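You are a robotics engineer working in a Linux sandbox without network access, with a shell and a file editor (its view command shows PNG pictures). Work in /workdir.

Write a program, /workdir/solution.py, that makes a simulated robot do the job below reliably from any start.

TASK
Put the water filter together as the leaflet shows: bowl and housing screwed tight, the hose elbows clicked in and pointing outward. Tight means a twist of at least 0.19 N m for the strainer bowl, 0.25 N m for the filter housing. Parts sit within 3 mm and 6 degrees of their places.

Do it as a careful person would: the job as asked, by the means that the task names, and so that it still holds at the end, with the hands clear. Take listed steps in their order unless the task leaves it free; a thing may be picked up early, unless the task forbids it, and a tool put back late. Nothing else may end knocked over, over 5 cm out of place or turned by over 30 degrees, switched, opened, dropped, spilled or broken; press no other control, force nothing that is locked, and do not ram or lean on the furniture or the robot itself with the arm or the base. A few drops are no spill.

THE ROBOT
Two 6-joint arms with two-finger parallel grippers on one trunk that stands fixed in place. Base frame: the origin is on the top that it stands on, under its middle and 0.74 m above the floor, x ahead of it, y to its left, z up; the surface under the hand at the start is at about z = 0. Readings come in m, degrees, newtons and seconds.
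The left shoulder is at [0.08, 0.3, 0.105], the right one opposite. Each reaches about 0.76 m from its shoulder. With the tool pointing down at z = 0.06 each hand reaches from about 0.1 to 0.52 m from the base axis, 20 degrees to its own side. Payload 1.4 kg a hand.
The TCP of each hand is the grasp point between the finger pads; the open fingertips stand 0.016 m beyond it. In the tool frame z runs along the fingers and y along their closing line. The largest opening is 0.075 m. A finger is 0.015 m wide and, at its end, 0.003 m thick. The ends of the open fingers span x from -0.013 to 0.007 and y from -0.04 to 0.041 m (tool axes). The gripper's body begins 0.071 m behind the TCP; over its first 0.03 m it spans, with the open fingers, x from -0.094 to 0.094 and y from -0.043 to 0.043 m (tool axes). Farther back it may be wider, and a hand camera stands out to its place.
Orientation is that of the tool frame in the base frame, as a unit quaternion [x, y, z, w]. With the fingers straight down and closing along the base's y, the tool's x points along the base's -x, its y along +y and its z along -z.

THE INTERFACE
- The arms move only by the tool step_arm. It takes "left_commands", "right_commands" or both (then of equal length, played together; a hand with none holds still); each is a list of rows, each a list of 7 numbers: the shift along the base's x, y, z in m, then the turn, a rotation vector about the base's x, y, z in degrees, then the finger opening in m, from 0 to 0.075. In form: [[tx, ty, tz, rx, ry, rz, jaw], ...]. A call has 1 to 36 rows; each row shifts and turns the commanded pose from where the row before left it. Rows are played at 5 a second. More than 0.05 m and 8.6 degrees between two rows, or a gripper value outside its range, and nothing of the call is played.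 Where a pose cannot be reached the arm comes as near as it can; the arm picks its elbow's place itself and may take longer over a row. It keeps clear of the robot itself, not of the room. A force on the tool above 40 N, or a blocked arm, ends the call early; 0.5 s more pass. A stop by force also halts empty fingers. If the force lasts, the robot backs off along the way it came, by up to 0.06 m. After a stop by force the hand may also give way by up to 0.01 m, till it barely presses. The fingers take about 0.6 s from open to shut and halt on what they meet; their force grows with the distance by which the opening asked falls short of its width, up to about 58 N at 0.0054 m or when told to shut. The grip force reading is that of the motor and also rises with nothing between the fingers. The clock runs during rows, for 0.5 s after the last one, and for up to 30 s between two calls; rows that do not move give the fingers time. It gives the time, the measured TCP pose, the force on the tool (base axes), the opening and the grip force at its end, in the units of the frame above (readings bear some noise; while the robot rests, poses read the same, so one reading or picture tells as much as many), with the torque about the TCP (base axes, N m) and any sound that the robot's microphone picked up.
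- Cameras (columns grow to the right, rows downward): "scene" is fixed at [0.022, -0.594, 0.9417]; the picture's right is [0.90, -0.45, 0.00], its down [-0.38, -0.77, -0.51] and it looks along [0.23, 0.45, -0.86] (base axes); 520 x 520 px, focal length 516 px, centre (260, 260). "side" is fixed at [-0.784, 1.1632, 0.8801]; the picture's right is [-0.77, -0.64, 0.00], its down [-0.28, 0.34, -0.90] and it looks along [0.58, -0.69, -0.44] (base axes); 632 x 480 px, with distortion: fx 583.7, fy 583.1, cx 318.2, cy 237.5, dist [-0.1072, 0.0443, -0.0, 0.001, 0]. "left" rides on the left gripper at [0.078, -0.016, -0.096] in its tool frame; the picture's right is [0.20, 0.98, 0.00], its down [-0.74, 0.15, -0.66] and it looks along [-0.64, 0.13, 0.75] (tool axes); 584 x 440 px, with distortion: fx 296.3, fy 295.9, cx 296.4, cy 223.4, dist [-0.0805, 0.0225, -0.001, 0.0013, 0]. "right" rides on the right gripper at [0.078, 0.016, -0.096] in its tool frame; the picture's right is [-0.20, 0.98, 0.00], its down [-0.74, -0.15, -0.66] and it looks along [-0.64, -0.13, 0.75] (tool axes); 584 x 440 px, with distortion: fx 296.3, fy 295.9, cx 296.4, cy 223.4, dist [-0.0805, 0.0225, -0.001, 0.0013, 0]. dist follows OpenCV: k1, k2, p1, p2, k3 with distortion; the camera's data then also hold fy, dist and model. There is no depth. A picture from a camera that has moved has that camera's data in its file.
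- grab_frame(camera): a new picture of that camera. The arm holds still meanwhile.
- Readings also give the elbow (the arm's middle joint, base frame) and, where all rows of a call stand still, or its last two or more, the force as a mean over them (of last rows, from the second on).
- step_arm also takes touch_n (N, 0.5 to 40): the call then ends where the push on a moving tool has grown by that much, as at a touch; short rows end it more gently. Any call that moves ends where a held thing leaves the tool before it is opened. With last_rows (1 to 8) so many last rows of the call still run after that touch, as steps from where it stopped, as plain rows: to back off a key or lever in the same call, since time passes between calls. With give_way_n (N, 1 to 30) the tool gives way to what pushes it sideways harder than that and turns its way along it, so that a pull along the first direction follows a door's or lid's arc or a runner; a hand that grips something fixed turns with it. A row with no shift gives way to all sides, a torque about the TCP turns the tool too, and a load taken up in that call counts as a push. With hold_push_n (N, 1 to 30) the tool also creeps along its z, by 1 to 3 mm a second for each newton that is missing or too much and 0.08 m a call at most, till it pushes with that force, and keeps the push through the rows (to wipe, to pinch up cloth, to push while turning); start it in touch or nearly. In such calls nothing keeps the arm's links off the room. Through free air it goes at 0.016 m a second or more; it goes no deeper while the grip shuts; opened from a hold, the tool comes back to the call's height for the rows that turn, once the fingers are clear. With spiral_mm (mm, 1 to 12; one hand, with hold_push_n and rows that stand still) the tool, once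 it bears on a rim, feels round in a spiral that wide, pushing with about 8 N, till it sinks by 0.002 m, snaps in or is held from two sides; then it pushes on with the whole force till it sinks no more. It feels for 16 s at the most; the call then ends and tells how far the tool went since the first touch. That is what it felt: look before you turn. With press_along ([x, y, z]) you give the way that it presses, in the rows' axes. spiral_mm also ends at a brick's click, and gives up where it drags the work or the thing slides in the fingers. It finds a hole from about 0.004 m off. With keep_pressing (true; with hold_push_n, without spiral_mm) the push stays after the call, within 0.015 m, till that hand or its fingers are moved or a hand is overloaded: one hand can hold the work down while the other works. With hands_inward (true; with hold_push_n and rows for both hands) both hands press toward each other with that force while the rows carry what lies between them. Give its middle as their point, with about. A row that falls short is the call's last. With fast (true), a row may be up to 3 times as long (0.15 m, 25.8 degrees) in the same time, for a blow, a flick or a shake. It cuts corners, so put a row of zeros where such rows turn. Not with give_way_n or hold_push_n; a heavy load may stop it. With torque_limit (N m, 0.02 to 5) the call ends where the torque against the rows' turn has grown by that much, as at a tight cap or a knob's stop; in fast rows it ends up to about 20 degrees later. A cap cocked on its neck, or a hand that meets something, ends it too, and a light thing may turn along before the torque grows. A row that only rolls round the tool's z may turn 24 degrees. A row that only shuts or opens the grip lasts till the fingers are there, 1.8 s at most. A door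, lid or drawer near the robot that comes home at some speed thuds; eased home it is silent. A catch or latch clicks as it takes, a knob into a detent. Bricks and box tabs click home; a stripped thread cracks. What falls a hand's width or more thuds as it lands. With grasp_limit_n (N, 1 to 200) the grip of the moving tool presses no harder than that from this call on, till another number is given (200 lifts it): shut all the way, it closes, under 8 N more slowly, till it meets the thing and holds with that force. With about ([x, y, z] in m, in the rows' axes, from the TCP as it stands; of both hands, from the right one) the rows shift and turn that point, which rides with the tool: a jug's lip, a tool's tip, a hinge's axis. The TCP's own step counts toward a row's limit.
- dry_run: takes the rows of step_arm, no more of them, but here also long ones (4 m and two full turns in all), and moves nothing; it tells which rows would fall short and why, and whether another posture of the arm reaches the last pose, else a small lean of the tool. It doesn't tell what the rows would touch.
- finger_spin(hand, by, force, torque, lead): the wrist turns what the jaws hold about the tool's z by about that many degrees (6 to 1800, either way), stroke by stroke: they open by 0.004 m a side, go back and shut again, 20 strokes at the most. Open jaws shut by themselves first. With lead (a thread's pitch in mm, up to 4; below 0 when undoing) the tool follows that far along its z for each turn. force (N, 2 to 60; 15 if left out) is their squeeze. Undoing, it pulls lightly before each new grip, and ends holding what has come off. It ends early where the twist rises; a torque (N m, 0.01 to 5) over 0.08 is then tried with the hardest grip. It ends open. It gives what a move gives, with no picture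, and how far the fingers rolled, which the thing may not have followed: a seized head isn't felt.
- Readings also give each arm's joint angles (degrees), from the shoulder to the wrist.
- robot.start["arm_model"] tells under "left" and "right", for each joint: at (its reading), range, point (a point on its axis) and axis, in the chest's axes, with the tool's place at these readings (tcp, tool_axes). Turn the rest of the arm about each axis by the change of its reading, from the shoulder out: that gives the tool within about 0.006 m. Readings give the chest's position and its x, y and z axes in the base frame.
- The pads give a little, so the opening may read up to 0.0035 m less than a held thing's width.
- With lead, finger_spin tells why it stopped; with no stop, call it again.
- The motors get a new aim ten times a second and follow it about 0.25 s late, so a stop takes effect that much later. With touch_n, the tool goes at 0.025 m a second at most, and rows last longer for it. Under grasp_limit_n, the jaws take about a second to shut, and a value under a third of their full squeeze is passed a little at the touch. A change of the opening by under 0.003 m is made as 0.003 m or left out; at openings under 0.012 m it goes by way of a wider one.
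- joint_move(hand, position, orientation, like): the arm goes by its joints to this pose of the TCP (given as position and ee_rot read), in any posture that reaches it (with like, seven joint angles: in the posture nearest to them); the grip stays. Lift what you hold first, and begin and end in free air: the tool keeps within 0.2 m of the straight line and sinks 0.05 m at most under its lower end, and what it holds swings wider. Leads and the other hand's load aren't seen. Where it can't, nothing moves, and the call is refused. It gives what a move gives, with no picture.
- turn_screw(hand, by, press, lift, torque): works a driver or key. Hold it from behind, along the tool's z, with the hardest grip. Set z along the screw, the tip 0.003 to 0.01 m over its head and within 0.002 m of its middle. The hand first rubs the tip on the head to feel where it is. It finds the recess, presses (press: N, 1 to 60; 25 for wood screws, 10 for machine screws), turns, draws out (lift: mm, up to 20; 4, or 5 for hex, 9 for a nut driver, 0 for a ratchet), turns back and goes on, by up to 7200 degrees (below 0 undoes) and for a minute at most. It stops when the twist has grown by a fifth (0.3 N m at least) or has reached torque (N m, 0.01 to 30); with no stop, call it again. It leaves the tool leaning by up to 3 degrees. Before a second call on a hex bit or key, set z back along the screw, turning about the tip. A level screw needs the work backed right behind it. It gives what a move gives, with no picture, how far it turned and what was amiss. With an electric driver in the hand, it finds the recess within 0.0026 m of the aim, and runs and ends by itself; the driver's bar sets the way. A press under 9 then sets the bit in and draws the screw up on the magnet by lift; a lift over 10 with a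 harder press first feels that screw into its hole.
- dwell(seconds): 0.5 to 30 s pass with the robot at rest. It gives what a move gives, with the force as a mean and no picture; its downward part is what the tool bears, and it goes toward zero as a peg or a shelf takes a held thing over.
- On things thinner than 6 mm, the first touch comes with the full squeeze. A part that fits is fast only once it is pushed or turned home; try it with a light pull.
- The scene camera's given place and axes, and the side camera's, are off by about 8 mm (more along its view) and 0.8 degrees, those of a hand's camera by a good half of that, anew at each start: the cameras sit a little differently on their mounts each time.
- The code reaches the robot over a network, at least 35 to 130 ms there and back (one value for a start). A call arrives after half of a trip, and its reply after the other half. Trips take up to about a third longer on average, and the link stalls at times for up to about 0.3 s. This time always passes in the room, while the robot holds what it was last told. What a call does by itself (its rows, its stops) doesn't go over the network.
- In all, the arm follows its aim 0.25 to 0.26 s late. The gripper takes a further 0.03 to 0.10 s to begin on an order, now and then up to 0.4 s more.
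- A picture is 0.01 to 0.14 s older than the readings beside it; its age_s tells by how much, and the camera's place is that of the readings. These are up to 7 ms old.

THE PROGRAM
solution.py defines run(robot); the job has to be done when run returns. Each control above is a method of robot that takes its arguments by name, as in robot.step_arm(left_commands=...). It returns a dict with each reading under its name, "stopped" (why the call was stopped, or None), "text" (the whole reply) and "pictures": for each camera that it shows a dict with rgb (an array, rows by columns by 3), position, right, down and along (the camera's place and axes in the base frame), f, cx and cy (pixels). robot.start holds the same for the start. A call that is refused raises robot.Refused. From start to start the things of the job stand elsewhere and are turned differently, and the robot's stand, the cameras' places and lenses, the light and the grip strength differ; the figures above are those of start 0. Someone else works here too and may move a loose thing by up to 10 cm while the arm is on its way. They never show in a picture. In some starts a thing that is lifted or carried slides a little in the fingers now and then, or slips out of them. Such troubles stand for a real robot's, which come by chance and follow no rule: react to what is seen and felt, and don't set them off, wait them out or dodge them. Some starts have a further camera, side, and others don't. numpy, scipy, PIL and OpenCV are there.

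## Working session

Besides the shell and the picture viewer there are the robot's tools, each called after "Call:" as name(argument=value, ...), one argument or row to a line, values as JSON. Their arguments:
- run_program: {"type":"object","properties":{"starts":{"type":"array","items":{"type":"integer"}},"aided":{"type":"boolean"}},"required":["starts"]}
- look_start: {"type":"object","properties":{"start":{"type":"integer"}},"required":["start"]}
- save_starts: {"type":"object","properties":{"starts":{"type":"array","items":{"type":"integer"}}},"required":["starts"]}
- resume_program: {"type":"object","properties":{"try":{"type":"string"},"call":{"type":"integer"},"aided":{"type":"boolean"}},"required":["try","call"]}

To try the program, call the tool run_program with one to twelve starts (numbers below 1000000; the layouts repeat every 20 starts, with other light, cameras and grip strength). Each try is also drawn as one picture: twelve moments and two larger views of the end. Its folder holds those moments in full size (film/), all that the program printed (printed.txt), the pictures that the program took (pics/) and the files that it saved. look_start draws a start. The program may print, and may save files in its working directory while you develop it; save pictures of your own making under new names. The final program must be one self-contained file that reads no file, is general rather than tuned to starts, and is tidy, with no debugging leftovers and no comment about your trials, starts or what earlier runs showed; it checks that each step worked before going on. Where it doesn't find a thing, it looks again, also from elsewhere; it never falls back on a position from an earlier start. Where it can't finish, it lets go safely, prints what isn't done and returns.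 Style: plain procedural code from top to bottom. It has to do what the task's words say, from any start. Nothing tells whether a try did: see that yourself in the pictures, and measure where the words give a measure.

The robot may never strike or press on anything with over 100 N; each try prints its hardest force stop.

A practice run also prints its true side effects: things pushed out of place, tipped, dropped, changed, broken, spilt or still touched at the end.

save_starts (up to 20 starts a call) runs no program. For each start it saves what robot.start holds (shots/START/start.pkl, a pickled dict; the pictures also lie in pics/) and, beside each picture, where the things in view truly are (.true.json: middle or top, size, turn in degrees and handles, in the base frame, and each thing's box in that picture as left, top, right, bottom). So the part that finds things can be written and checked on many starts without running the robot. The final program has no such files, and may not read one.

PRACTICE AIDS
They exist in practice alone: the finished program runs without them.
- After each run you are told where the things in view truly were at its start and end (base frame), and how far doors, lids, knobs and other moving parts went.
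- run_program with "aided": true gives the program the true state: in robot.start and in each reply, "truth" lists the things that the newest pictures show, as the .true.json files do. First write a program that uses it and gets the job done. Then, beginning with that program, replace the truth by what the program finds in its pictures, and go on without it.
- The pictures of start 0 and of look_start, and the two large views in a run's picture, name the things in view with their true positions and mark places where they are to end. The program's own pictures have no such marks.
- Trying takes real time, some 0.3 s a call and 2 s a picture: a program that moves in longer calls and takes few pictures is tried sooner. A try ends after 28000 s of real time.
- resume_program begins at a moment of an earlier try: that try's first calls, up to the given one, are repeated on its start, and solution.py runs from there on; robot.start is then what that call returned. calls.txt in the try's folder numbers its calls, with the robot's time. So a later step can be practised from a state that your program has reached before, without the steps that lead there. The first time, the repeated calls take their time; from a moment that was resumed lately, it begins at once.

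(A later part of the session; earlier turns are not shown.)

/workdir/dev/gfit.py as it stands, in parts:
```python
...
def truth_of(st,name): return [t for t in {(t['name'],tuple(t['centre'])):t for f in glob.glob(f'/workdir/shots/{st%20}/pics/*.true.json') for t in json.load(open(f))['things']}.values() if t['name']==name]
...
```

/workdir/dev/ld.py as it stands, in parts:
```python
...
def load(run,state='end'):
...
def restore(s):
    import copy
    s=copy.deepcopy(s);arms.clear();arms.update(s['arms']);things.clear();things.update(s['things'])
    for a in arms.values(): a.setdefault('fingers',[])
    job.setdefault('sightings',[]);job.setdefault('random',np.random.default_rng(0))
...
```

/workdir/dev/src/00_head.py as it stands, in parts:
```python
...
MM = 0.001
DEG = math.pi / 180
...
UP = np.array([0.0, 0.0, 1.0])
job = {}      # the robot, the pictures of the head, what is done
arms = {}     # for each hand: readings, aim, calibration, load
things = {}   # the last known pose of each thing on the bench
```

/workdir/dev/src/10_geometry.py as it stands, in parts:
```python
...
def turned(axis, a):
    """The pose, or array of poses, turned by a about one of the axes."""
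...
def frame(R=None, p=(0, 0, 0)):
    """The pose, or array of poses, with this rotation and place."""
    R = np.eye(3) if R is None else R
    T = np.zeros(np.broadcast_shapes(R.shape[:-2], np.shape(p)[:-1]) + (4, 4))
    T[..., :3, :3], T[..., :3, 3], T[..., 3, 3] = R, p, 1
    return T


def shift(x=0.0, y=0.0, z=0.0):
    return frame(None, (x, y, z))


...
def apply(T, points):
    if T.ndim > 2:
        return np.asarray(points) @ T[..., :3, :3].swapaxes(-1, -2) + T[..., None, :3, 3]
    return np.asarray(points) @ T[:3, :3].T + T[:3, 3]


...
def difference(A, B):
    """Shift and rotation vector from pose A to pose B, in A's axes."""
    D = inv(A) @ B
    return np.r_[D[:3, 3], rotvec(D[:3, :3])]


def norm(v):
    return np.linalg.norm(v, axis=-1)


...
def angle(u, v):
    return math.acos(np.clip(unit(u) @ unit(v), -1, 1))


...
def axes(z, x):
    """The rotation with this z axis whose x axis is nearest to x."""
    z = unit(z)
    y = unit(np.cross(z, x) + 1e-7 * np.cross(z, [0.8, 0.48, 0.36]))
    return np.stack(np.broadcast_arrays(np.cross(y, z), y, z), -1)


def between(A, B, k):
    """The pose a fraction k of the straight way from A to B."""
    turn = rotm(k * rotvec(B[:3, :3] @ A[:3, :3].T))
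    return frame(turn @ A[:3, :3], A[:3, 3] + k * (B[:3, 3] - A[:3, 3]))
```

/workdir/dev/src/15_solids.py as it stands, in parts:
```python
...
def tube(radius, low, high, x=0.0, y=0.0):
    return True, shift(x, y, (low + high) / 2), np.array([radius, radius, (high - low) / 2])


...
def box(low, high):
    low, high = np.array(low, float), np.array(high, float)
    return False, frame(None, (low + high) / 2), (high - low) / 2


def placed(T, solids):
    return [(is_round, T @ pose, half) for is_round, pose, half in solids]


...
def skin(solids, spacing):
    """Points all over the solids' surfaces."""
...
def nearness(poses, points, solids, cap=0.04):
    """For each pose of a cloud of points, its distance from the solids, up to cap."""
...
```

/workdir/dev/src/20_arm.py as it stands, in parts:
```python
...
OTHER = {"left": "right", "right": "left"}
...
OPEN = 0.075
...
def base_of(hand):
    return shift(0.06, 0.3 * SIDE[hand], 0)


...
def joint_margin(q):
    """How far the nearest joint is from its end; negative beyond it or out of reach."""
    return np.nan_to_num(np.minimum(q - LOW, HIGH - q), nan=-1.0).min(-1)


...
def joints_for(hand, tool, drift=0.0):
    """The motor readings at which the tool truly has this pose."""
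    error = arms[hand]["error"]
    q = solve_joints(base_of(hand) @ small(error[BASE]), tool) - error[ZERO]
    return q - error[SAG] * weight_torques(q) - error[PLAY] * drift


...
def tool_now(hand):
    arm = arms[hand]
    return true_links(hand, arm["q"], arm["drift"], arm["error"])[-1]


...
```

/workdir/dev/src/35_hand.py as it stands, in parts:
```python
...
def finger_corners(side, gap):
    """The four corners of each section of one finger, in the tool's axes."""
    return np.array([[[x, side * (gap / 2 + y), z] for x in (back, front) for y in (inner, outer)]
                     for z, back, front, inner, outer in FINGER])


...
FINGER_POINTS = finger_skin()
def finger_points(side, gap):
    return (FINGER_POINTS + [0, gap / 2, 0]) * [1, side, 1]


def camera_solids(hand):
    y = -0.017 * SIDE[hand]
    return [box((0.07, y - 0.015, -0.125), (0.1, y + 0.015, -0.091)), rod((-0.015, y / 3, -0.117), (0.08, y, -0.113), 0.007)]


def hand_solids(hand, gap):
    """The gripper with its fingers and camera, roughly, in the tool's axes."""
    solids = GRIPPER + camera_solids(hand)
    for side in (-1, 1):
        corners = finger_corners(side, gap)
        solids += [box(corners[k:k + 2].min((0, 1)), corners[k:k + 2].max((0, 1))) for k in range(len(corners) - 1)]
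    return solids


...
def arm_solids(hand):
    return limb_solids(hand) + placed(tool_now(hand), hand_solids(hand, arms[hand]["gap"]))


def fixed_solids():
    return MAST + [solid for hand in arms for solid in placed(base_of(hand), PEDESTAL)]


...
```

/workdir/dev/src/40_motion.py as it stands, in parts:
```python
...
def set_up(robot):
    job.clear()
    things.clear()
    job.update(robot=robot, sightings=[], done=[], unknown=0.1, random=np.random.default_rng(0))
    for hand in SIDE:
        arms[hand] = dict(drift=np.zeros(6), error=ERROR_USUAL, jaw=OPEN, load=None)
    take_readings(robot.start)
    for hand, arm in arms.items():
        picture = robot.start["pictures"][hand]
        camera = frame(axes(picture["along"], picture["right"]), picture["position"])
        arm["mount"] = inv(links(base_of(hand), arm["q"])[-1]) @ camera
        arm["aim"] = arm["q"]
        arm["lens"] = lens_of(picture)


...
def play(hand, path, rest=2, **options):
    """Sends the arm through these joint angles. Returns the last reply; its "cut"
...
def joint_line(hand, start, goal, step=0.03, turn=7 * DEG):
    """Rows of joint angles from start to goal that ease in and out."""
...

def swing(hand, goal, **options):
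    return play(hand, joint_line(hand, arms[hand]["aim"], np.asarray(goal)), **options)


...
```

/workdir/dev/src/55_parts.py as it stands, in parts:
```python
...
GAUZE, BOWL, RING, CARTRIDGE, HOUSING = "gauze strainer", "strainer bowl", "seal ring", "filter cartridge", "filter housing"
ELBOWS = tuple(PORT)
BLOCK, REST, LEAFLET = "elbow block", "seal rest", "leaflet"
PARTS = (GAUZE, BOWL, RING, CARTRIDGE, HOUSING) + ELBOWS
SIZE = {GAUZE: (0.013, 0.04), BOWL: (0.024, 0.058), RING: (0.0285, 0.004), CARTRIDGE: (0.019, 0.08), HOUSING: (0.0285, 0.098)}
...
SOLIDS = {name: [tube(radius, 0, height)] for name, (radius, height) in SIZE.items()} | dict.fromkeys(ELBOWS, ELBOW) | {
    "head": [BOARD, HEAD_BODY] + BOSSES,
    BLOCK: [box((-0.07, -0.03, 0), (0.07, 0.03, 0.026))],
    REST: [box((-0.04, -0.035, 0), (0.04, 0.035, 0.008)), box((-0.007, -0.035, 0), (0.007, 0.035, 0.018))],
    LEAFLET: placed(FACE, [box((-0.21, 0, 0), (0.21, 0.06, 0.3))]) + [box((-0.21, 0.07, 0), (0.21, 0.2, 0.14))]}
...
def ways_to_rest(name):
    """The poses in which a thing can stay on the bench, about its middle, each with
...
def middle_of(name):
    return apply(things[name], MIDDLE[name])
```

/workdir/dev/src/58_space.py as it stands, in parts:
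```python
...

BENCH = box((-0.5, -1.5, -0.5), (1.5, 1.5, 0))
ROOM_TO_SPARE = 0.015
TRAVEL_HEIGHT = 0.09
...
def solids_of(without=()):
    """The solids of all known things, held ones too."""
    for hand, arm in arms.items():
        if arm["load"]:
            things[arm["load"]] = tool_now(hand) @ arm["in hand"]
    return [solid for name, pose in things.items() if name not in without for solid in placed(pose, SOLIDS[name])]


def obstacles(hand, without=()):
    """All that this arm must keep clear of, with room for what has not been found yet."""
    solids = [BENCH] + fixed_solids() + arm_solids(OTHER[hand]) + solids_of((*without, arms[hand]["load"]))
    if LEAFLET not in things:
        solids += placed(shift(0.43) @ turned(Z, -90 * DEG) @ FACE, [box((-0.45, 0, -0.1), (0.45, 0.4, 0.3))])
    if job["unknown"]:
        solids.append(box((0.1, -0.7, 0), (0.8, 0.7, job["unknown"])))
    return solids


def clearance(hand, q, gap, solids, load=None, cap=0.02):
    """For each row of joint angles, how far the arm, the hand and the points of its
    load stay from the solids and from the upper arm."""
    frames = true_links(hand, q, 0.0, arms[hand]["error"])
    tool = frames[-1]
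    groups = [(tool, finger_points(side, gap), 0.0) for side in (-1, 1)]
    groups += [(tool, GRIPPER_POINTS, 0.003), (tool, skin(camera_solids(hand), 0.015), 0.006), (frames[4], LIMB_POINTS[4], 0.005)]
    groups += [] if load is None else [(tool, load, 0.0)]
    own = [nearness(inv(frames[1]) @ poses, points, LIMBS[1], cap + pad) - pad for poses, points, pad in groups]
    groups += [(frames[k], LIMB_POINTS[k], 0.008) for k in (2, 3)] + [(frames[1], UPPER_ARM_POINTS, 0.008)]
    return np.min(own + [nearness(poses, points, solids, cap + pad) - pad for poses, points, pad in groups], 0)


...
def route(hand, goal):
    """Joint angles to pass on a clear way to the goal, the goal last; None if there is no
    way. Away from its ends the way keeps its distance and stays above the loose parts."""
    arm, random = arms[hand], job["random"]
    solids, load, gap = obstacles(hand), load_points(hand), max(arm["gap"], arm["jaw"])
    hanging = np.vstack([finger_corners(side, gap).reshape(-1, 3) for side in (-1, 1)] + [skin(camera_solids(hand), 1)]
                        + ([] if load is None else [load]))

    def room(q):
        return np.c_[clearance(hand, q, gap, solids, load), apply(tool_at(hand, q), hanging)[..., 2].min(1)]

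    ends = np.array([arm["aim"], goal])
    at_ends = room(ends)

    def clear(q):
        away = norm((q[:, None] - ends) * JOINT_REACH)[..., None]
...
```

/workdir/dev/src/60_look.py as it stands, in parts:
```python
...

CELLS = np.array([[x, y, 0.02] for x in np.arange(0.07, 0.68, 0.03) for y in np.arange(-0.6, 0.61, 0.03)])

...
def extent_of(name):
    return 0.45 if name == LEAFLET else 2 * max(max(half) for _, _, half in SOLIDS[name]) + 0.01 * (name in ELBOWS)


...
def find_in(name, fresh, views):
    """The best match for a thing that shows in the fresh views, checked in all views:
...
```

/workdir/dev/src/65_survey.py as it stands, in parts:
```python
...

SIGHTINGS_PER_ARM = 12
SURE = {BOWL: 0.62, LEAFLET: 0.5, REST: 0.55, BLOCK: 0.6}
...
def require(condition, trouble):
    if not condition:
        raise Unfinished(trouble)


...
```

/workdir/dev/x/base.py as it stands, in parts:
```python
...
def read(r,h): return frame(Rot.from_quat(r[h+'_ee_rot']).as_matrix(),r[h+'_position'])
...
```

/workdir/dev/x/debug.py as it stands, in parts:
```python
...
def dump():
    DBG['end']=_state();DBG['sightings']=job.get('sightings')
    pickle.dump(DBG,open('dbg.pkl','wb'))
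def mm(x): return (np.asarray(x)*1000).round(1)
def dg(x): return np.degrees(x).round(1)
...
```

```bash
cd /workdir/dev; python3 - <<'E'
def sub(f,a,b):
    s=open(f).read(); assert s.count(a)==1,(f,a,s.count(a)); open(f,'w').write(s.replace(a,b))
sub('src/60_look.py','np.arange(0.07, 0.68, 0.03) for y in np.arange(-0.6, 0.61, 0.03)','np.arange(0.09, 0.64, 0.03) for y in np.arange(-0.555, 0.56, 0.03)')
sub('src/65_survey.py','SIGHTINGS_PER_ARM = 12','SIGHTINGS_PER_ARM = 11')
sub('src/58_space.py','''    groups = [(tool, finger_points(side, gap), 0.0) for side in (-1, 1)]
''','''    tips = FINGER_POINTS[:, 2] > -0.01
    groups = [(tool, finger_points(side, gap)[part], pad) for side in (-1, 1) for part, pad in ((tips, -0.004), (~tips, 0.0))]
''')
sub('src/40_motion.py','''def swing(hand, goal, **options):
    return play(hand, joint_line(hand, arms[hand]["aim"], np.asarray(goal)), **options)
''','''def glide(hand, goal, step=0.015, **options):
    """Moves the tool straight to this pose, as far as the arm reaches."""
    arm, start = arms[hand], tool_now(hand)
    way = difference(start, goal)
    count = int(max(norm(way[:3]) / step, norm(way[3:]) / (5 * DEG))) + 1
    q = joints_for(hand, np.array([between(start, goal, k / count) for k in range(count + 1)]))
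    path = q[1:] - q[0] + arm["aim"]
    reachable = np.logical_and.accumulate(joint_margin(path) > 0)
    reply = play(hand, list(path[reachable]) or [arm["aim"]], **options)
    reply["cut"] |= not reachable.all()
    return reply


def settle(hand, goal, point=(0, 0, 0), tolerance=0.5 * MM):
    """Nudges the aim until the soft joints have brought this point of the tool to
    where the goal has it. Returns how far it is still off."""
    arm = arms[hand]
    for attempt in range(9):
        now = tool_now(hand)
        off = norm(apply(now, point) - apply(goal, point)) + 0.03 * norm(difference(now, goal)[3:])
        missing = joints_for(hand, goal, arm["drift"]) - arm["q"]
        if off < tolerance or attempt == 8 or joint_margin(arm["aim"] + missing) < 0:
            return off
        drift, q = arm["drift"], arm["q"]
        play(hand, joint_line(hand, arm["aim"], arm["aim"] + missing), rest=1)
        arm["drift"] = np.clip(drift + (arm["q"] - q) / (0.11 * DEG), -1, 1)
''')
E
cat > src/70_grasp.py <<'E'
# ---------------------------------------------------------------- choosing a grasp

BACK_OFF = 0.045
TOUCHING = 0.004
GRIP_FORCE = {GAUZE: 9, BOWL: 20, RING: 3, CARTRIDGE: 15, HOUSING: 25} | dict.fromkeys(ELBOWS, 20)


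def grasp_at(point, spin, lean, pad, width, merit):
    """A grasp with this point of the part between that point (x, z) of the pads. The tool leans from
    the part's axis by lean degrees. pose is the tool's pose in the part's frame."""
    pose = shift(*point) @ turned(Z, spin * DEG) @ turned(Y, (lean + 180) * DEG) @ shift(-pad[0], 0, -pad[1])
    return dict(pose=pose, width=width, opening=min(width + 0.017, OPEN), merit=merit - abs(lean) / 300)


def grasps_of(name):
    if name in ELBOWS:
        across = [grasp_at((0, 0, 0.036), spin, lean, (0, 0.004), 0.0202, 1) for spin in (0, 180) for lean in (0, -20, 20, 40)]
        return across + [grasp_at((0.0138, 0, 0.0364), spin, lean, pad, 0.0478, 0.9 - 10 * pad[1])
                         for spin in (-90, 90) for lean in (0, 25, 40, 45, 50, 55, 60, 70, 90, -55, -70, -90)
                         for pad in ((0, 0.01), (0.001 * np.sign(lean), 0.012), (0.002 * np.sign(lean), 0.0135))]
    radius, height = SIZE[name]
    if name == RING:
        return [grasp_at((0, 0, 0.002), 0, 0, (0.0007, 0.0135), 2 * radius, 1)]
    return [grasp_at((0, 0, height - below), 0, lean, (-0.001, 0.004), 2 * radius, 1 - 3 * below)
            for below in {GAUZE: (0.013,), BOWL: (0.018,)}.get(name, (0.02, 0.032))
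            for lean in (0, 15, 30, 42, 50, 60, 75, 90, 110, 130, -15, -30, -55, -70, -90, -120)]


def turns_of(name, pose, any_way=False):
    """The poses that are as good as this one for a grasp."""
    if name in ELBOWS and not any_way:
        return pose[None]
    if abs(pose[2, 2]) < 0.9:
        return frame(axes(pose[:3, 2], UP), pose[:3, 3]) @ turned(Z, np.radians([0, 180]))
    return pose @ turned(Z, np.radians(np.arange(0, 360, 12)))


def ways_to_hold(hand, name, grasp, poses, rise):
    """For each pose of a part, how easily (0 to 1) the hand comes in to hold it by this
    grasp and lifts it, or does the reverse."""
    tools = poses @ grasp["pose"]
    stations = [tools, tools @ shift(z=-BACK_OFF / 2), tools @ shift(z=-BACK_OFF), shift(z=rise / 2) @ tools, shift(z=rise) @ tools]
    q = joints_for(hand, np.array(stations))
    ease = np.minimum((joint_margin(q).min(0) - 2 * DEG) / (10 * DEG), 1) * (abs(tools[:, 2, 1]) < 0.42)
    keep = np.flatnonzero(ease > 0)
    if len(keep):
        room = clearance(hand, q[:, keep].reshape(-1, 6), grasp["opening"], obstacles(hand, (name,), parked=True))
        ease[keep] = np.minimum(ease[keep], ((room.reshape(len(q), -1).min(0) - TOUCHING) / 0.008).clip(0) ** 0.5)
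    return ease.clip(0)


def holds(hand, name, pose, rise, any_way=False, wanted=None):
    """For each of the part's grasps, its ease at the best of the part's equivalent poses, and that pose."""
    poses, found = turns_of(name, pose, any_way), []
    for k, grasp in enumerate(grasps_of(name)):
        ease = ways_to_hold(hand, name, grasp, poses, rise) if wanted is None or wanted[k] > 0 else np.zeros(len(poses))
        posture = np.nan_to_num(joints_for(hand, poses @ grasp["pose"])[:, 3:] - [-0.6, 0, 0])
        best = np.argmax(ease - 0.05 * norm(posture) * (ease > 0) - (ease <= 0))
        found.append((ease[best], poses[best]))
    return found


def plans_between(hand, name, here, there):
    """The grasps that serve in both places, best first."""
    plans = [dict(hand=hand, name=name, grasp=grasp, here=a[1], there=b[1], merit=min(a[0], b[0]) + grasp["merit"])
             for grasp, a, b in zip(grasps_of(name), here, there) if min(a[0], b[0]) > 0]
    return sorted(plans, key=lambda plan: -plan["merit"])


def direct_plans(name, pose, target, rise):
    plans = []
    for hand in arms:
        here = holds(hand, name, pose, 0.04)
        plans += plans_between(hand, name, here, holds(hand, name, target, rise, True, [ease for ease, _ in here]))
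    return sorted(plans, key=lambda plan: -plan["merit"])


E
python3 - <<'E'
def sub(f,a,b):
    s=open(f).read(); assert s.count(a)==1,(f,a,s.count(a)); open(f,'w').write(s.replace(a,b))
sub('/workdir/dev/src/58_space.py','''def obstacles(hand, without=()):
    """All that this arm must keep clear of, with room for what has not been found yet."""
    solids = [BENCH] + fixed_solids() + arm_solids(OTHER[hand]) + solids_of((*without, arms[hand]["load"]))
''','''def obstacles(hand, without=(), parked=False):
    """All that this arm must keep clear of, with room for what has not been found yet.
    With parked, the other arm is taken to be out of the way."""
    solids = [BENCH] + fixed_solids() + solids_of((*without, arms[hand]["load"]))
    solids += placed(base_of(OTHER[hand]), [tube(0.08, 0, 0.4)]) if parked else arm_solids(OTHER[hand])
''')
E
cat > t13.py <<'E'
exec(open('/workdir/dev/gfit.py').read())
import time
def truth_things(st):
    """scene from the saved truth (head guessed from the block)"""
    T={}
    b=truth_of(st,BLOCK)[0];l=truth_of(st,'filter leaflet')[0]
    return b,l
SEAT={GAUZE:(-0.048,0.054,0.022),BOWL:(-0.048,0.044,0.062),RING:(0.045,0.042,0.034),CARTRIDGE:(0.045,0.058,0.022),HOUSING:(0.045,0.05,0.1),ELBOWS[0]:(-0.124,0.034,0.02),ELBOWS[1]:(0.124,0.034,0.02)}
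for run in sys.argv[1:]:
    st=int(run.split('start')[1]);D,V=load(run);V=V[:38];job['unknown']=0
    for n in list(things):
        if n!='head': del things[n]
    for name in (LEAFLET,HOUSING,RING,REST,BLOCK)+ELBOWS+(CARTRIDGE,GAUZE,BOWL):
        sh,pose,n=find_in(name,V,V);things[name]=pose
    print(st,'head',things['head'][:3,3])
    for name in PARTS:
        x,z,rise=SEAT[name];target=things['head']@shift(x,0,z);t=time.time()
        P=direct_plans(name,things[name],target,rise)
        print(f'{name:18}',middle_of(name).round(2),len(P),[(p['hand'][0],round(float(p['merit']),2),int(np.degrees(angle(p['grasp']['pose'][:3,2],-UP)))) for p in P[:5]],round(time.time()-t,1),'s')
        things[name]=target
E
python3 t13.py 009_start1 009_start3
```

```text
1 head [ 0.3492 -0.008   0.    ]
gauze strainer     [0.46 0.13 0.02] 4 [('l', 1.91, 15), ('l', 1.86, 29), ('l', 1.79, 14), ('l', 1.07, 0)] 0.3 s
strainer bowl      [0.35 0.45 0.02] 0 [] 0.0 s
seal ring          [ 0.23 -0.18  0.02] 1 [('r', 1.35, 0)] 0.0 s
filter cartridge   [0.44 0.02 0.04] 26 [('l', 1.84, 29), ('r', 1.84, 30), ('r', 1.84, 29), ('l', 1.8, 29), ('r', 1.8, 30)] 0.7 s
filter housing     [ 0.43 -0.27  0.03] 14 [('r', 1.77, 49), ('r', 1.76, 54), ('r', 1.74, 59), ('r', 1.74, 49), ('r', 1.72, 54)] 0.2 s
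green elbow        [0.23 0.04 0.01] 0 [] 0.2 s
orange elbow       [0.26 0.26 0.01] 0 [] 0.2 s
3 head [0.3351 0.2069 0.    ]
gauze strainer     [0.45 0.24 0.02] 5 [('l', 1.96, 0), ('l', 1.91, 14), ('l', 1.91, 15), ('l', 1.86, 30), ('l', 1.86, 29)] 0.4 s
strainer bowl      [0.23 0.45 0.02] 1 [('l', 1.32, 70)] 0.0 s
seal ring          [ 0.36 -0.1   0.02] 0 [] 0.0 s
filter cartridge   [0.21 0.19 0.04] 21 [('l', 1.89, 15), ('l', 1.89, 14), ('l', 1.85, 14), ('l', 1.85, 15), ('l', 1.84, 30)] 0.7 s
filter housing     [ 0.48 -0.19  0.03] 0 [] 0.0 s
green elbow        [0.45 0.37 0.01] 0 [] 0.1 s
orange elbow       [0.13 0.46 0.01] 0 [] 0.1 s
```

```bash
cd /workdir/dev; cat > t14.py <<'E'
exec(open('/workdir/dev/gfit.py').read())
import time
SEAT={GAUZE:(-0.048,0.054,0.022),BOWL:(-0.048,0.044,0.062),RING:(0.045,0.042,0.034),CARTRIDGE:(0.045,0.058,0.022),HOUSING:(0.045,0.05,0.1),ELBOWS[0]:(-0.124,0.034,0.02),ELBOWS[1]:(0.124,0.034,0.02)}
def scene(run):
    f=f'/tmp/scene_{run}.pkl'
    if not os.path.exists(f):
        D,V=load(run);V=V[:38]
        for n in list(things):
            if n!='head': del things[n]
        for name in (LEAFLET,HOUSING,RING,REST,BLOCK)+ELBOWS+(CARTRIDGE,GAUZE,BOWL):
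            sh,pose,n=find_in(name,V,V);things[name]=pose
        pickle.dump(dict(arms=arms,things=things),open(f,'wb'))
    restore(pickle.load(open(f,'rb')));job['unknown']=0
if __name__=='__main__':
  for run in sys.argv[1:]:
    scene(run)
    for name in PARTS:
        x,z,rise=SEAT[name];target=things['head']@shift(x,0,z)
        if name in (BOWL,RING)+ELBOWS:
            print(name,things[name][:3,2].round(2),things[name][:3,0].round(2),mm(apply(things[name],skin(SOLIDS[name],0.003))[:,2].min()))
            for h in arms:
                print(h[0],'pick ',''.join(str(min(9,int(np.ceil(e*9)))) for e,_ in holds(h,name,things[name],0.04)))
                print(h[0],'place',''.join(str(min(9,int(np.ceil(e*9)))) for e,_ in holds(h,name,target,rise,True)))
        things[name]=target
E
python3 t14.py 009_start1 009_start3
```

```text
strainer bowl [0.23 0.97 0.  ] [ 0.  0. -1.] -0.0
l pick  0000000005000099
l place 0699990000999900
r pick  0000000000000000
r place 0599990000799900
seal ring [-0.   -0.01  1.  ] [ 1. -0.  0.] 16.3
l pick  0
l place 0
r pick  9
r place 4
green elbow [0.14 0.99 0.01] [ 0.98 -0.13 -0.14] -1.5
l pick  00000000000000000000000000000000000000000000000000000000000000000000000000000000
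l place 69996999655999999999999999999000000999432000655999999999999788788000000999432000
r pick  00000000000000000000000000000000000000000000000000000000000000000000000000000002
r place 09690969000355677677675001000000000999432000000222666988533122000000000567432000
orange elbow [ 0.1  -0.99 -0.  ] [ 0.98  0.1  -0.15] -2.6
l pick  00000000000000000000000000000000000000000000000000000000000000000000000000000000
l place 00190019000222333333222000000000000000000000000001556555000000000000000999000000
r pick  00000000000000000000000000000000000000000000000000000000000000000000000000000000
r place 94999499999999999999999999999000000999432000999999999999999999999000000999432000
strainer bowl [0.6 0.8 0. ] [ 0.  0. -1.] 0.3
l pick  0000000000000699
l place 7999700000999900
r pick  0000000000000000
r place 0000000000009500
seal ring [ 0.03 -0.01  1.  ] [ 1.    0.   -0.03] 16.5
l pick  0
l place 4
r pick  9
r place 0
green elbow [ 0.92  0.39 -0.03] [ 0.38 -0.91 -0.13] -1.0
l pick  00000000000000000000000000000000000000000000000000000000000000000000000000000000
l place 99999999999999999999999999999000000999432000999999999999999999999000000999432000
r pick  00000000000000000000000000000000000000000000000000000000000000000000000000000000
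r place 00000000000000000000000000000000000000000000000000000000000000000000000000000000
orange elbow [-0.27  0.96 -0.02] [-0.95 -0.27 -0.14] -3.2
l pick  00000000000000000000000000000000000000000000000000000000000000000000000000000000
l place 94999499988999999999999999999000000899432000999999999999999999999000000999432000
r pick  00000000000000000000000000000000000000000000000000000000000000000000000000000000
r place 04590459000998999999999999999000000999432000000999999999999999999000000999432000
```

```bash
cd /workdir/dev; python3 - <<'E'
s=open('src/70_grasp.py').read()
a=s.index('def ways_to_hold')
s=s[:a]+'''def lowest_of(name, pose):
    return apply(pose, skin(SOLIDS[name], 0.003))[:, 2].min()


def ease_of(hand, name, grasp, poses, rise):
    """For any array of poses of a part, how easily (0 to 1) the hand comes in to hold it
    by this grasp and lifts it, or does the reverse."""
    tools = poses.reshape(-1, 4, 4) @ grasp["pose"]
    stations = [tools, tools @ shift(z=-BACK_OFF / 2), tools @ shift(z=-BACK_OFF), shift(z=rise / 2) @ tools, shift(z=rise) @ tools]
    q = joints_for(hand, np.array(stations))
    ease = np.minimum((joint_margin(q).min(0) - 2 * DEG) / (10 * DEG), 1)
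    ease *= (abs(tools[:, 2, 1]) < 0.42) & (apply(tools, hand_corners(hand, grasp["opening"]))[..., 2].min(1) > job["level"])
    keep = np.flatnonzero(ease > 0)
    if len(keep):
        room = clearance(hand, q[:, keep].reshape(-1, 6), grasp["opening"], obstacles(hand, (name,), parked=True))
        ease[keep] = np.minimum(ease[keep], ((room.reshape(len(q), -1).min(0) - TOUCHING) / 0.008).clip(0) ** 0.5)
    ease *= 1 - 0.05 * norm(np.nan_to_num(q[0, :, 3:]) - [-0.6, 0, 0])
    return ease.clip(0).reshape(poses.shape[:-2])


def holds_at(name, poses, rise, holds=None):
    """The hands and grasps (of holds, if given) that work at one of these poses of a part:
    (merit, hand, grasp, pose), best first."""
    found = []
    for merit, hand, grasp, _ in holds or [(1, hand, grasp, None) for hand in arms for grasp in grasps_of(name)]:
        ease = grasp["merit"] * ease_of(hand, name, grasp, poses, rise) ** 0.5
        if ease.max() > 0:
            found.append((min(merit, ease.max()), hand, grasp, poses[ease.argmax()], holds and _))
    return sorted(found, key=lambda hold: -hold[0])


def free_spots(name, count=24):
    """Places on the bench with room to put a part down, those near it first."""
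    spots = np.vstack([middle_of(name), CELLS[abs(CELLS[:, 1]) < 0.47]]) * [1, 1, 0]
    room = nearness(frame(None, spots), np.array([[0, 0, 0.005], [0, 0, 0.03]]), solids_of((name,)) + fixed_solids(), 0.2)
    spots = spots[room > extent_of(name) / 2 + 0.025]
    chosen = []
    for spot in spots[np.argsort(norm(spots - middle_of(name)) + norm(spots - things["head"][:3, 3]))]:
        if all(norm(spot - other) > 0.055 for other in chosen):
            chosen.append(spot)
    return np.array(chosen[:2 * count]).reshape(-1, 3)


def relay_plan(name, first, last):
    """A way to put the part down elsewhere or turned, so that one of the last holds can take it."""
    best = dict(merit=0)
    spots = free_spots(name)
    for rest, turns in ways_to_rest(name):
        upright = rest[2, 2] > 0.9
        if upright and name in ELBOWS or rest[2, 2] < -0.9 or lowest_of(name, rest) > 0.005 or not len(spots):
            continue
        poses = frame(None, spots)[:, None] @ turned(Z, np.radians(np.arange(0, 1 if upright else 360, 30)))
        poses = poses.reshape(-1, 1, 4, 4) @ turns_of(name, rest)[::1 + upright]
        merits = [np.array([np.minimum(merit, grasp["merit"] * ease_of(hand, name, grasp, poses, 0.04) ** 0.5)
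                            for merit, hand, grasp, *_ in holds]) for holds in (first[:6], last)]
        both = merits[0] * merits[1].max((0, 2))[:, None] * (1 + 0.3 * upright - 0.3 * norm(poses[..., :3, 3] - middle_of(name)))
        k, n, m = np.unravel_index(both.argmax(), both.shape)
        if both.max() > best["merit"]:
            best = dict(merit=both.max(), hand=first[k][1], grasp=first[k][2], here=first[k][3], there=poses[n, m], relay=True)
    return best


def plan_for(name, target, rise):
    """How to take a part toward the target: the hand, the grasp, and the part's poses here
    and there. Where no good grasp serves at both ends, there is a place to put it down first."""
    job["level"] = min(lowest_of(name, things[name]), 0.002)
    first = holds_at(name, turns_of(name, things[name]), 0.04)
    require(first, f"no hand can get at the {name}")
    targets = turns_of(name, target, any_way=True)
    plans = [dict(merit=merit, hand=hand, grasp=grasp, here=here, there=there, relay=False)
             for merit, hand, grasp, there, here in holds_at(name, targets, rise, first)]
    if not plans or plans[0]["merit"] < 0.35:
        last = holds_at(name, targets, rise)
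        relay = relay_plan(name, first, last) if last else dict(merit=0)
        plans = [relay] if relay["merit"] > 1.5 * max([0] + [plan["merit"] for plan in plans]) else plans
    require(plans, f"no way to bring the {name} to its place")
    return plans[0]


'''
s=s.replace("for merit, hand, grasp, _ in holds or [(1, hand, grasp, None) for hand in arms for grasp in grasps_of(name)]:","for merit, hand, grasp, pose, _ in holds or [(1, hand, grasp, None, None) for hand in arms for grasp in grasps_of(name)]:")
s=s.replace("poses[ease.argmax()], holds and _))","poses[ease.argmax()], pose))")
s=s.replace("(merit, hand, grasp, pose), best first.","(merit, hand, grasp, that pose, the pose of the given hold), best first.")
open('src/70_grasp.py','w').write(s)
def sub(f,a,b):
    s=open(f).read(); assert s.count(a)==1,(f,a,s.count(a)); open(f,'w').write(s.replace(a,b))
sub('src/58_space.py','''    hanging = np.vstack([finger_corners(side, gap).reshape(-1, 3) for side in (-1, 1)] + [skin(camera_solids(hand), 1)]
                        + ([] if load is None else [load]))
''','''    hanging = np.vstack([hand_corners(hand, gap)] + ([] if load is None else [load]))
''')
sub('src/58_space.py','''solids = [BENCH] + fixed_solids()''','''solids = [box((-0.5, -1.5, -0.5), (1.5, 1.5, job["level"]))] + fixed_solids()''')
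sub('src/58_space.py','''BENCH = box((-0.5, -1.5, -0.5), (1.5, 1.5, 0))
''','')
sub('src/40_motion.py','unknown=0.1,','unknown=0.1, level=0.0,')
sub('src/35_hand.py','''def hand_solids(hand, gap):''','''def hand_corners(hand, gap):
    return np.vstack([finger_corners(side, gap).reshape(-1, 3) for side in (-1, 1)] + [skin(camera_solids(hand)[:1], 1)])


def hand_solids(hand, gap):''')
E
cat > t15.py <<'E'
__name__='x'
exec(open('/workdir/dev/t14.py').read())
def tell(p):
    g=p['grasp'];return f"{p['hand']} merit {p['merit']:.2f} lean {np.degrees(angle(g['pose'][:3,2],-UP))*np.sign(g['pose'][2,0]):.0f} w{g['width']*1000:.0f}"+(f" RELAY to {p['there'][:3,3].round(2)} z{p['there'][:3,2].round(1)}" if p['relay'] else '')
for run in sys.argv[1:]:
    scene(run)
    for name in PARTS:
        x,z,rise=SEAT[name];target=things['head']@shift(x,0,z);t=time.time()
        for _ in range(3):
            try: p=plan_for(name,target,rise)
            except Unfinished as e: print(e);break
            print(f'{name:18}',middle_of(name).round(2),tell(p),round(time.time()-t,1),'s')
            if not p['relay']: break
            things[name]=p['there']
        things[name]=target
E
python3 t15.py 009_start1 009_start3
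```

```text
gauze strainer     [0.46 0.13 0.02] left merit 0.91 lean -15 w26 0.1 s
strainer bowl      [0.35 0.45 0.02] left merit 0.45 lean -90 w48 RELAY to [0.33 0.4  0.02] z[-0. -1.  0.] 3.0 s
strainer bowl      [0.33 0.38 0.02] left merit 0.74 lean 50 w48 3.1 s
seal ring          [ 0.23 -0.18  0.02] right merit 0.58 lean -0 w57 0.0 s
filter cartridge   [0.44 0.02 0.04] right merit 0.83 lean -30 w38 0.5 s
filter housing     [ 0.43 -0.27  0.03] right merit 0.74 lean 50 w57 0.2 s
green elbow        [0.23 0.04 0.01] left merit 0.23 lean 60 w48 7.7 s
orange elbow       [0.26 0.26 0.01] left merit 0.13 lean -90 w48 RELAY to [0.28 0.25 0.01] z[-0.5 -0.9  0. ] 7.9 s
orange elbow       [0.27 0.23 0.01] right merit 0.25 lean 60 w48 12.6 s
gauze strainer     [0.45 0.24 0.02] left merit 0.96 lean -0 w26 0.1 s
strainer bowl      [0.23 0.45 0.02] left merit 0.55 lean -70 w48 0.0 s
no way to bring the seal ring to its place
filter cartridge   [0.21 0.19 0.04] left merit 0.88 lean -15 w38 0.5 s
filter housing     [ 0.48 -0.19  0.03] right merit 0.40 lean -120 w57 RELAY to [ 0.48 -0.18  0.03] z[0. 1. 0.] 3.4 s
filter housing     [ 0.48 -0.13  0.03] left merit 0.75 lean 42 w57 3.5 s
no hand can get at the green elbow
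orange elbow       [0.13 0.46 0.01] left merit 0.31 lean -70 w48 12.7 s
```

```bash
cd /workdir/dev; python3 - <<'E'
s=open('src/70_grasp.py').read()
a=s.index('def grasp_at');b=s.index('def turns_of')
s=s[:a]+'''def grasp_at(line, lean, pad, width, merit):
    """A grasp that closes along the y axis of line, a frame on the part whose origin comes between
    that point (x, z) of the pads. The tool leans from the part's axis by lean degrees."""
    pose = line @ turned(Y, (lean + 180) * DEG) @ shift(-pad[0], 0, -pad[1])
    return dict(pose=pose, width=width, opening=min(width + 0.016, OPEN), merit=merit - abs(lean) / 300)


def grasps_of(name):
    if name in ELBOWS:
        across = [grasp_at(shift(z=0.036) @ turned(Z, spin), lean, (0, 0.004), 0.0202, 1)
                  for spin in (0, math.pi) for lean in (0, -20, 20, 40)]
        return across + [grasp_at(shift(z=0.0364) @ turned(Z, side * (90 + 7.5 * np.sign(lean)) * DEG) @ shift(y=-side * 0.0138),
                                  lean, (0.001, depth), 0.048, 1.1 - 20 * depth)
                         for side in (-1, 1) for lean in (0, 25, 42, 50, 60, 72, 90, 115, -55, -70, -90, -115)
                         for depth in (0.008, 0.0105)]
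    radius, height = SIZE[name]
    if name == RING:
        return [grasp_at(shift(z=0.002), lean, (0.0007 + lean / 12000, 0.0135), 2 * radius, 1) for lean in (0, 15, 30, -15, -30)]
    return [grasp_at(shift(z=height - below), lean, (-0.001, 0.004), 2 * radius, 1 - 3 * below)
            for below in {GAUZE: (0.013,), BOWL: (0.018,)}.get(name, (0.02, 0.032))
            for lean in (0, 15, 30, 42, 50, 60, 75, 90, 110, 130, -15, -30, -55, -70, -90, -120)]


'''+s[b:]
s=s.replace('''[..., 2].min(1) > job["level"])''','''[..., 2].min(1) > job["level"] + 0.5 * MM)''')
open('src/70_grasp.py','w').write(s)
def sub(f,a,b):
    s=open(f).read(); assert s.count(a)==1,(f,a,s.count(a)); open(f,'w').write(s.replace(a,b))
sub('src/58_space.py','job["level"]))]','job["level"] - 0.005))]')
E
python3 t15.py 009_start1 009_start3
```

```text
gauze strainer     [0.46 0.13 0.02] left merit 0.91 lean -15 w26 0.1 s
strainer bowl      [0.35 0.45 0.02] left merit 0.46 lean -90 w48 RELAY to [0.21 0.37 0.02] z[-0. -1.  0.] 2.9 s
strainer bowl      [0.21 0.35 0.02] right merit 0.77 lean 42 w48 3.0 s
seal ring          [ 0.23 -0.18  0.02] right merit 0.49 lean -0 w57 0.2 s
filter cartridge   [0.44 0.02 0.04] right merit 0.83 lean -30 w38 0.4 s
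filter housing     [ 0.43 -0.27  0.03] right merit 0.76 lean 42 w57 0.2 s
green elbow        [0.23 0.04 0.01] left merit 0.69 lean 50 w48 0.2 s
orange elbow       [0.26 0.26 0.01] right merit 0.60 lean 50 w48 0.1 s
gauze strainer     [0.45 0.24 0.02] left merit 0.96 lean -0 w26 0.1 s
strainer bowl      [0.23 0.45 0.02] left merit 0.55 lean -70 w48 0.0 s
seal ring          [ 0.36 -0.1   0.02] left merit 0.46 lean 15 w57 0.2 s
filter cartridge   [0.21 0.19 0.04] left merit 0.88 lean -15 w38 0.5 s
filter housing     [ 0.48 -0.19  0.03] right merit 0.40 lean -120 w57 RELAY to [ 0.48 -0.18  0.03] z[0. 1. 0.] 3.4 s
filter housing     [ 0.48 -0.13  0.03] left merit 0.76 lean 42 w57 3.5 s
no hand can get at the green elbow
orange elbow       [0.13 0.46 0.01] left merit 0.54 lean -70 w48 0.2 s
```

```bash
cd /workdir/dev; cat > t16.py <<'E'
__name__='x'
exec(open('/workdir/dev/t14.py').read())
def why(hand,name,pose,rise=0.04):
    job['level']=min(lowest_of(name,pose),0.002)
    for g in grasps_of(name):
      for P in turns_of(name,pose):
        T=P@g['pose']
        if abs(T[2,1])>0.42 or T[2,2]>0: continue
        st=np.array([T,T@shift(z=-BACK_OFF),shift(z=rise)@T]);q=joints_for(hand,st);m=joint_margin(q)
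        low=apply(T,hand_corners(hand,g['opening']))[:,2].min()-job['level']
        s=f"lean {np.degrees(angle(g['pose'][:3,2],-UP))*np.sign(g['pose'][2,0]):.0f} w{g['width']*1000:.0f} margin {dg(m)} q{dg(q[0])} low {mm(low)}"
        if m.min()>0:
            for n in list(things)+['fixed']:
                if n==name: continue
                r=clearance(hand,q,g['opening'],placed(things[n],SOLIDS[n]) if n!='fixed' else fixed_solids()).min()
                if r<0.012: s+=f' {n} {mm(r)}'
        print(s)
scene('009_start3');things.pop(GAUZE)
why('left',ELBOWS[0],things[ELBOWS[0]]);print(things[LEAFLET])
E
python3 t16.py
```

```text
lean 25 w48 margin [-57.3 -57.3 -57.3] q[  13.3    nan    nan    nan    nan -173. ] low -40.9
lean 25 w48 margin [-57.3 -57.3 -57.3] q[  13.3    nan    nan    nan    nan -173. ] low -39.9
lean 42 w48 margin [-57.3 -57.3 -57.3] q[  12.5    nan    nan    nan    nan -170.1] low -0.6
lean 42 w48 margin [-57.3 -57.3 -57.3] q[  12.6    nan    nan    nan    nan -170.1] low 1.0
lean 50 w48 margin [-57.3 -57.3 -57.3] q[  12.1    nan    nan    nan    nan -168.7] low 1.4
lean 50 w48 margin [-57.3 -57.3 -57.3] q[  12.1    nan    nan    nan    nan -168.7] low 3.3
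lean 60 w48 margin [-49.  -57.3 -49. ] q[  11.4   58.7  -46.1   15.6   -9.  -167. ] low 1.2
lean 60 w48 margin [-49.  -57.3 -49. ] q[  11.4   59.3  -47.7   16.6   -9.  -167. ] low 3.3
lean 72 w48 margin [-47.1 -47.4 -47. ] q[  10.4   42.7  -20.3   -6.2   -7.2 -165.1] low 1.3
lean 72 w48 margin [-47.1 -47.5 -47. ] q[  10.4   42.8  -21.    -5.6   -7.2 -165.1] low 3.7
lean 90 w48 margin [-44.5 -44.5 -44.4] q[   8.5   25.5    7.2  -34.2   -3.4 -162.5] low 2.3
lean 90 w48 margin [-44.5 -44.5 -44.4] q[   8.5   25.4    6.9  -33.7   -3.4 -162.5] low 4.8
lean 115 w48 margin [-42.5 -41.5 -42.5] q[   5.1   10.2   38.   -73.6    4.  -160.5] low 1.0
lean 115 w48 margin [-42.4 -41.4 -42.4] q[   5.1    9.7   37.9  -73.1    4.  -160.4] low 3.3
lean -55 w48 margin [-57.3 -57.3 -57.3] q[13.2  nan  nan  nan  nan 11. ] low 1.0
lean -55 w48 margin [-57.3 -57.3 -57.3] q[13.3  nan  nan  nan  nan 10.9] low 3.0
lean -70 w48 margin [-57.3 -57.3 -57.3] q[12.6  nan  nan  nan  nan 12.8] low 1.1
lean -70 w48 margin [-57.3 -57.3 -57.3] q[12.6  nan  nan  nan  nan 12.7] low 3.4
lean -90 w48 margin [20.3 10.2 11.6] q[ 11.3  45.6 -24.9 -22.3  -3.3  14.7] low 2.3 leaflet 1.3
lean -90 w48 margin [19.8  9.5 11. ] q[ 11.3  45.5 -25.3 -21.8  -3.3  14.7] low 4.7 leaflet 2.4
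lean -115 w48 margin [59.1 51.3 50.5] q[  8.9  21.9  13.2 -61.1   2.6  15.9] low 1.2
lean -115 w48 margin [58.7 50.9 50.1] q[  8.9  21.6  13.1 -60.7   2.6  16. ] low 3.5
[[ 0.0919  0.9957  0.0114  0.543 ]
 [-0.9958  0.0919 -0.0015  0.2959]
 [-0.0026 -0.0112  0.9999  0.0015]
 [ 0.      0.      0.      1.    ]]
```

```bash
cd /workdir/dev; sed -i '$d' t16.py; sed -i '$d' t16.py; cat > t17.py <<'E'
exec(open('/workdir/dev/t16.py').read())
scene('009_start3')
for n in (GAUZE,BOWL,RING,CARTRIDGE,HOUSING): x,z,r=SEAT[n];things[n]=things['head']@shift(x,0,z)
why('left',ELBOWS[0],things[ELBOWS[0]])
print([round(float(ease_of('left',ELBOWS[0],g,things[ELBOWS[0]][None],0.04)[0]),2) for g in grasps_of(ELBOWS[0])])
E
python3 t17.py | tail -5
```

```text
lean -90 w48 margin [20.3 10.2 11.6] q[ 11.3  45.6 -24.9 -22.3  -3.3  14.7] low 2.3 leaflet 1.3
lean -90 w48 margin [19.8  9.5 11. ] q[ 11.3  45.5 -25.3 -21.8  -3.3  14.7] low 4.7 leaflet 2.4
lean -115 w48 margin [59.1 51.3 50.5] q[  8.9  21.9  13.2 -61.1   2.6  15.9] low 1.2 gauze strainer 9.4 strainer bowl -3.5
lean -115 w48 margin [58.7 50.9 50.1] q[  8.9  21.6  13.1 -60.7   2.6  16. ] low 3.5 gauze strainer 8.9 strainer bowl -2.7
[0.0, 0.0, 0.0, 0.0, 0.0, 0.0, 0.0, 0.0, 0.0, 0.0, 0.0, 0.0, 0.0, 0.0, 0.0, 0.0, 0.0, 0.0, 0.0, 0.0, 0.0, 0.0, 0.0, 0.0, 0.0, 0.0, 0.0, 0.0, 0.0, 0.0, 0.0, 0.0, 0.0, 0.0, 0.0, 0.0, 0.0, 0.0, 0.0, 0.0, 0.0, 0.0, 0.0, 0.0, 0.0, 0.0, 0.0, 0.0, 0.0, 0.0, 0.0, 0.0, 0.0, 0.0, 0.0, 0.0]
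```

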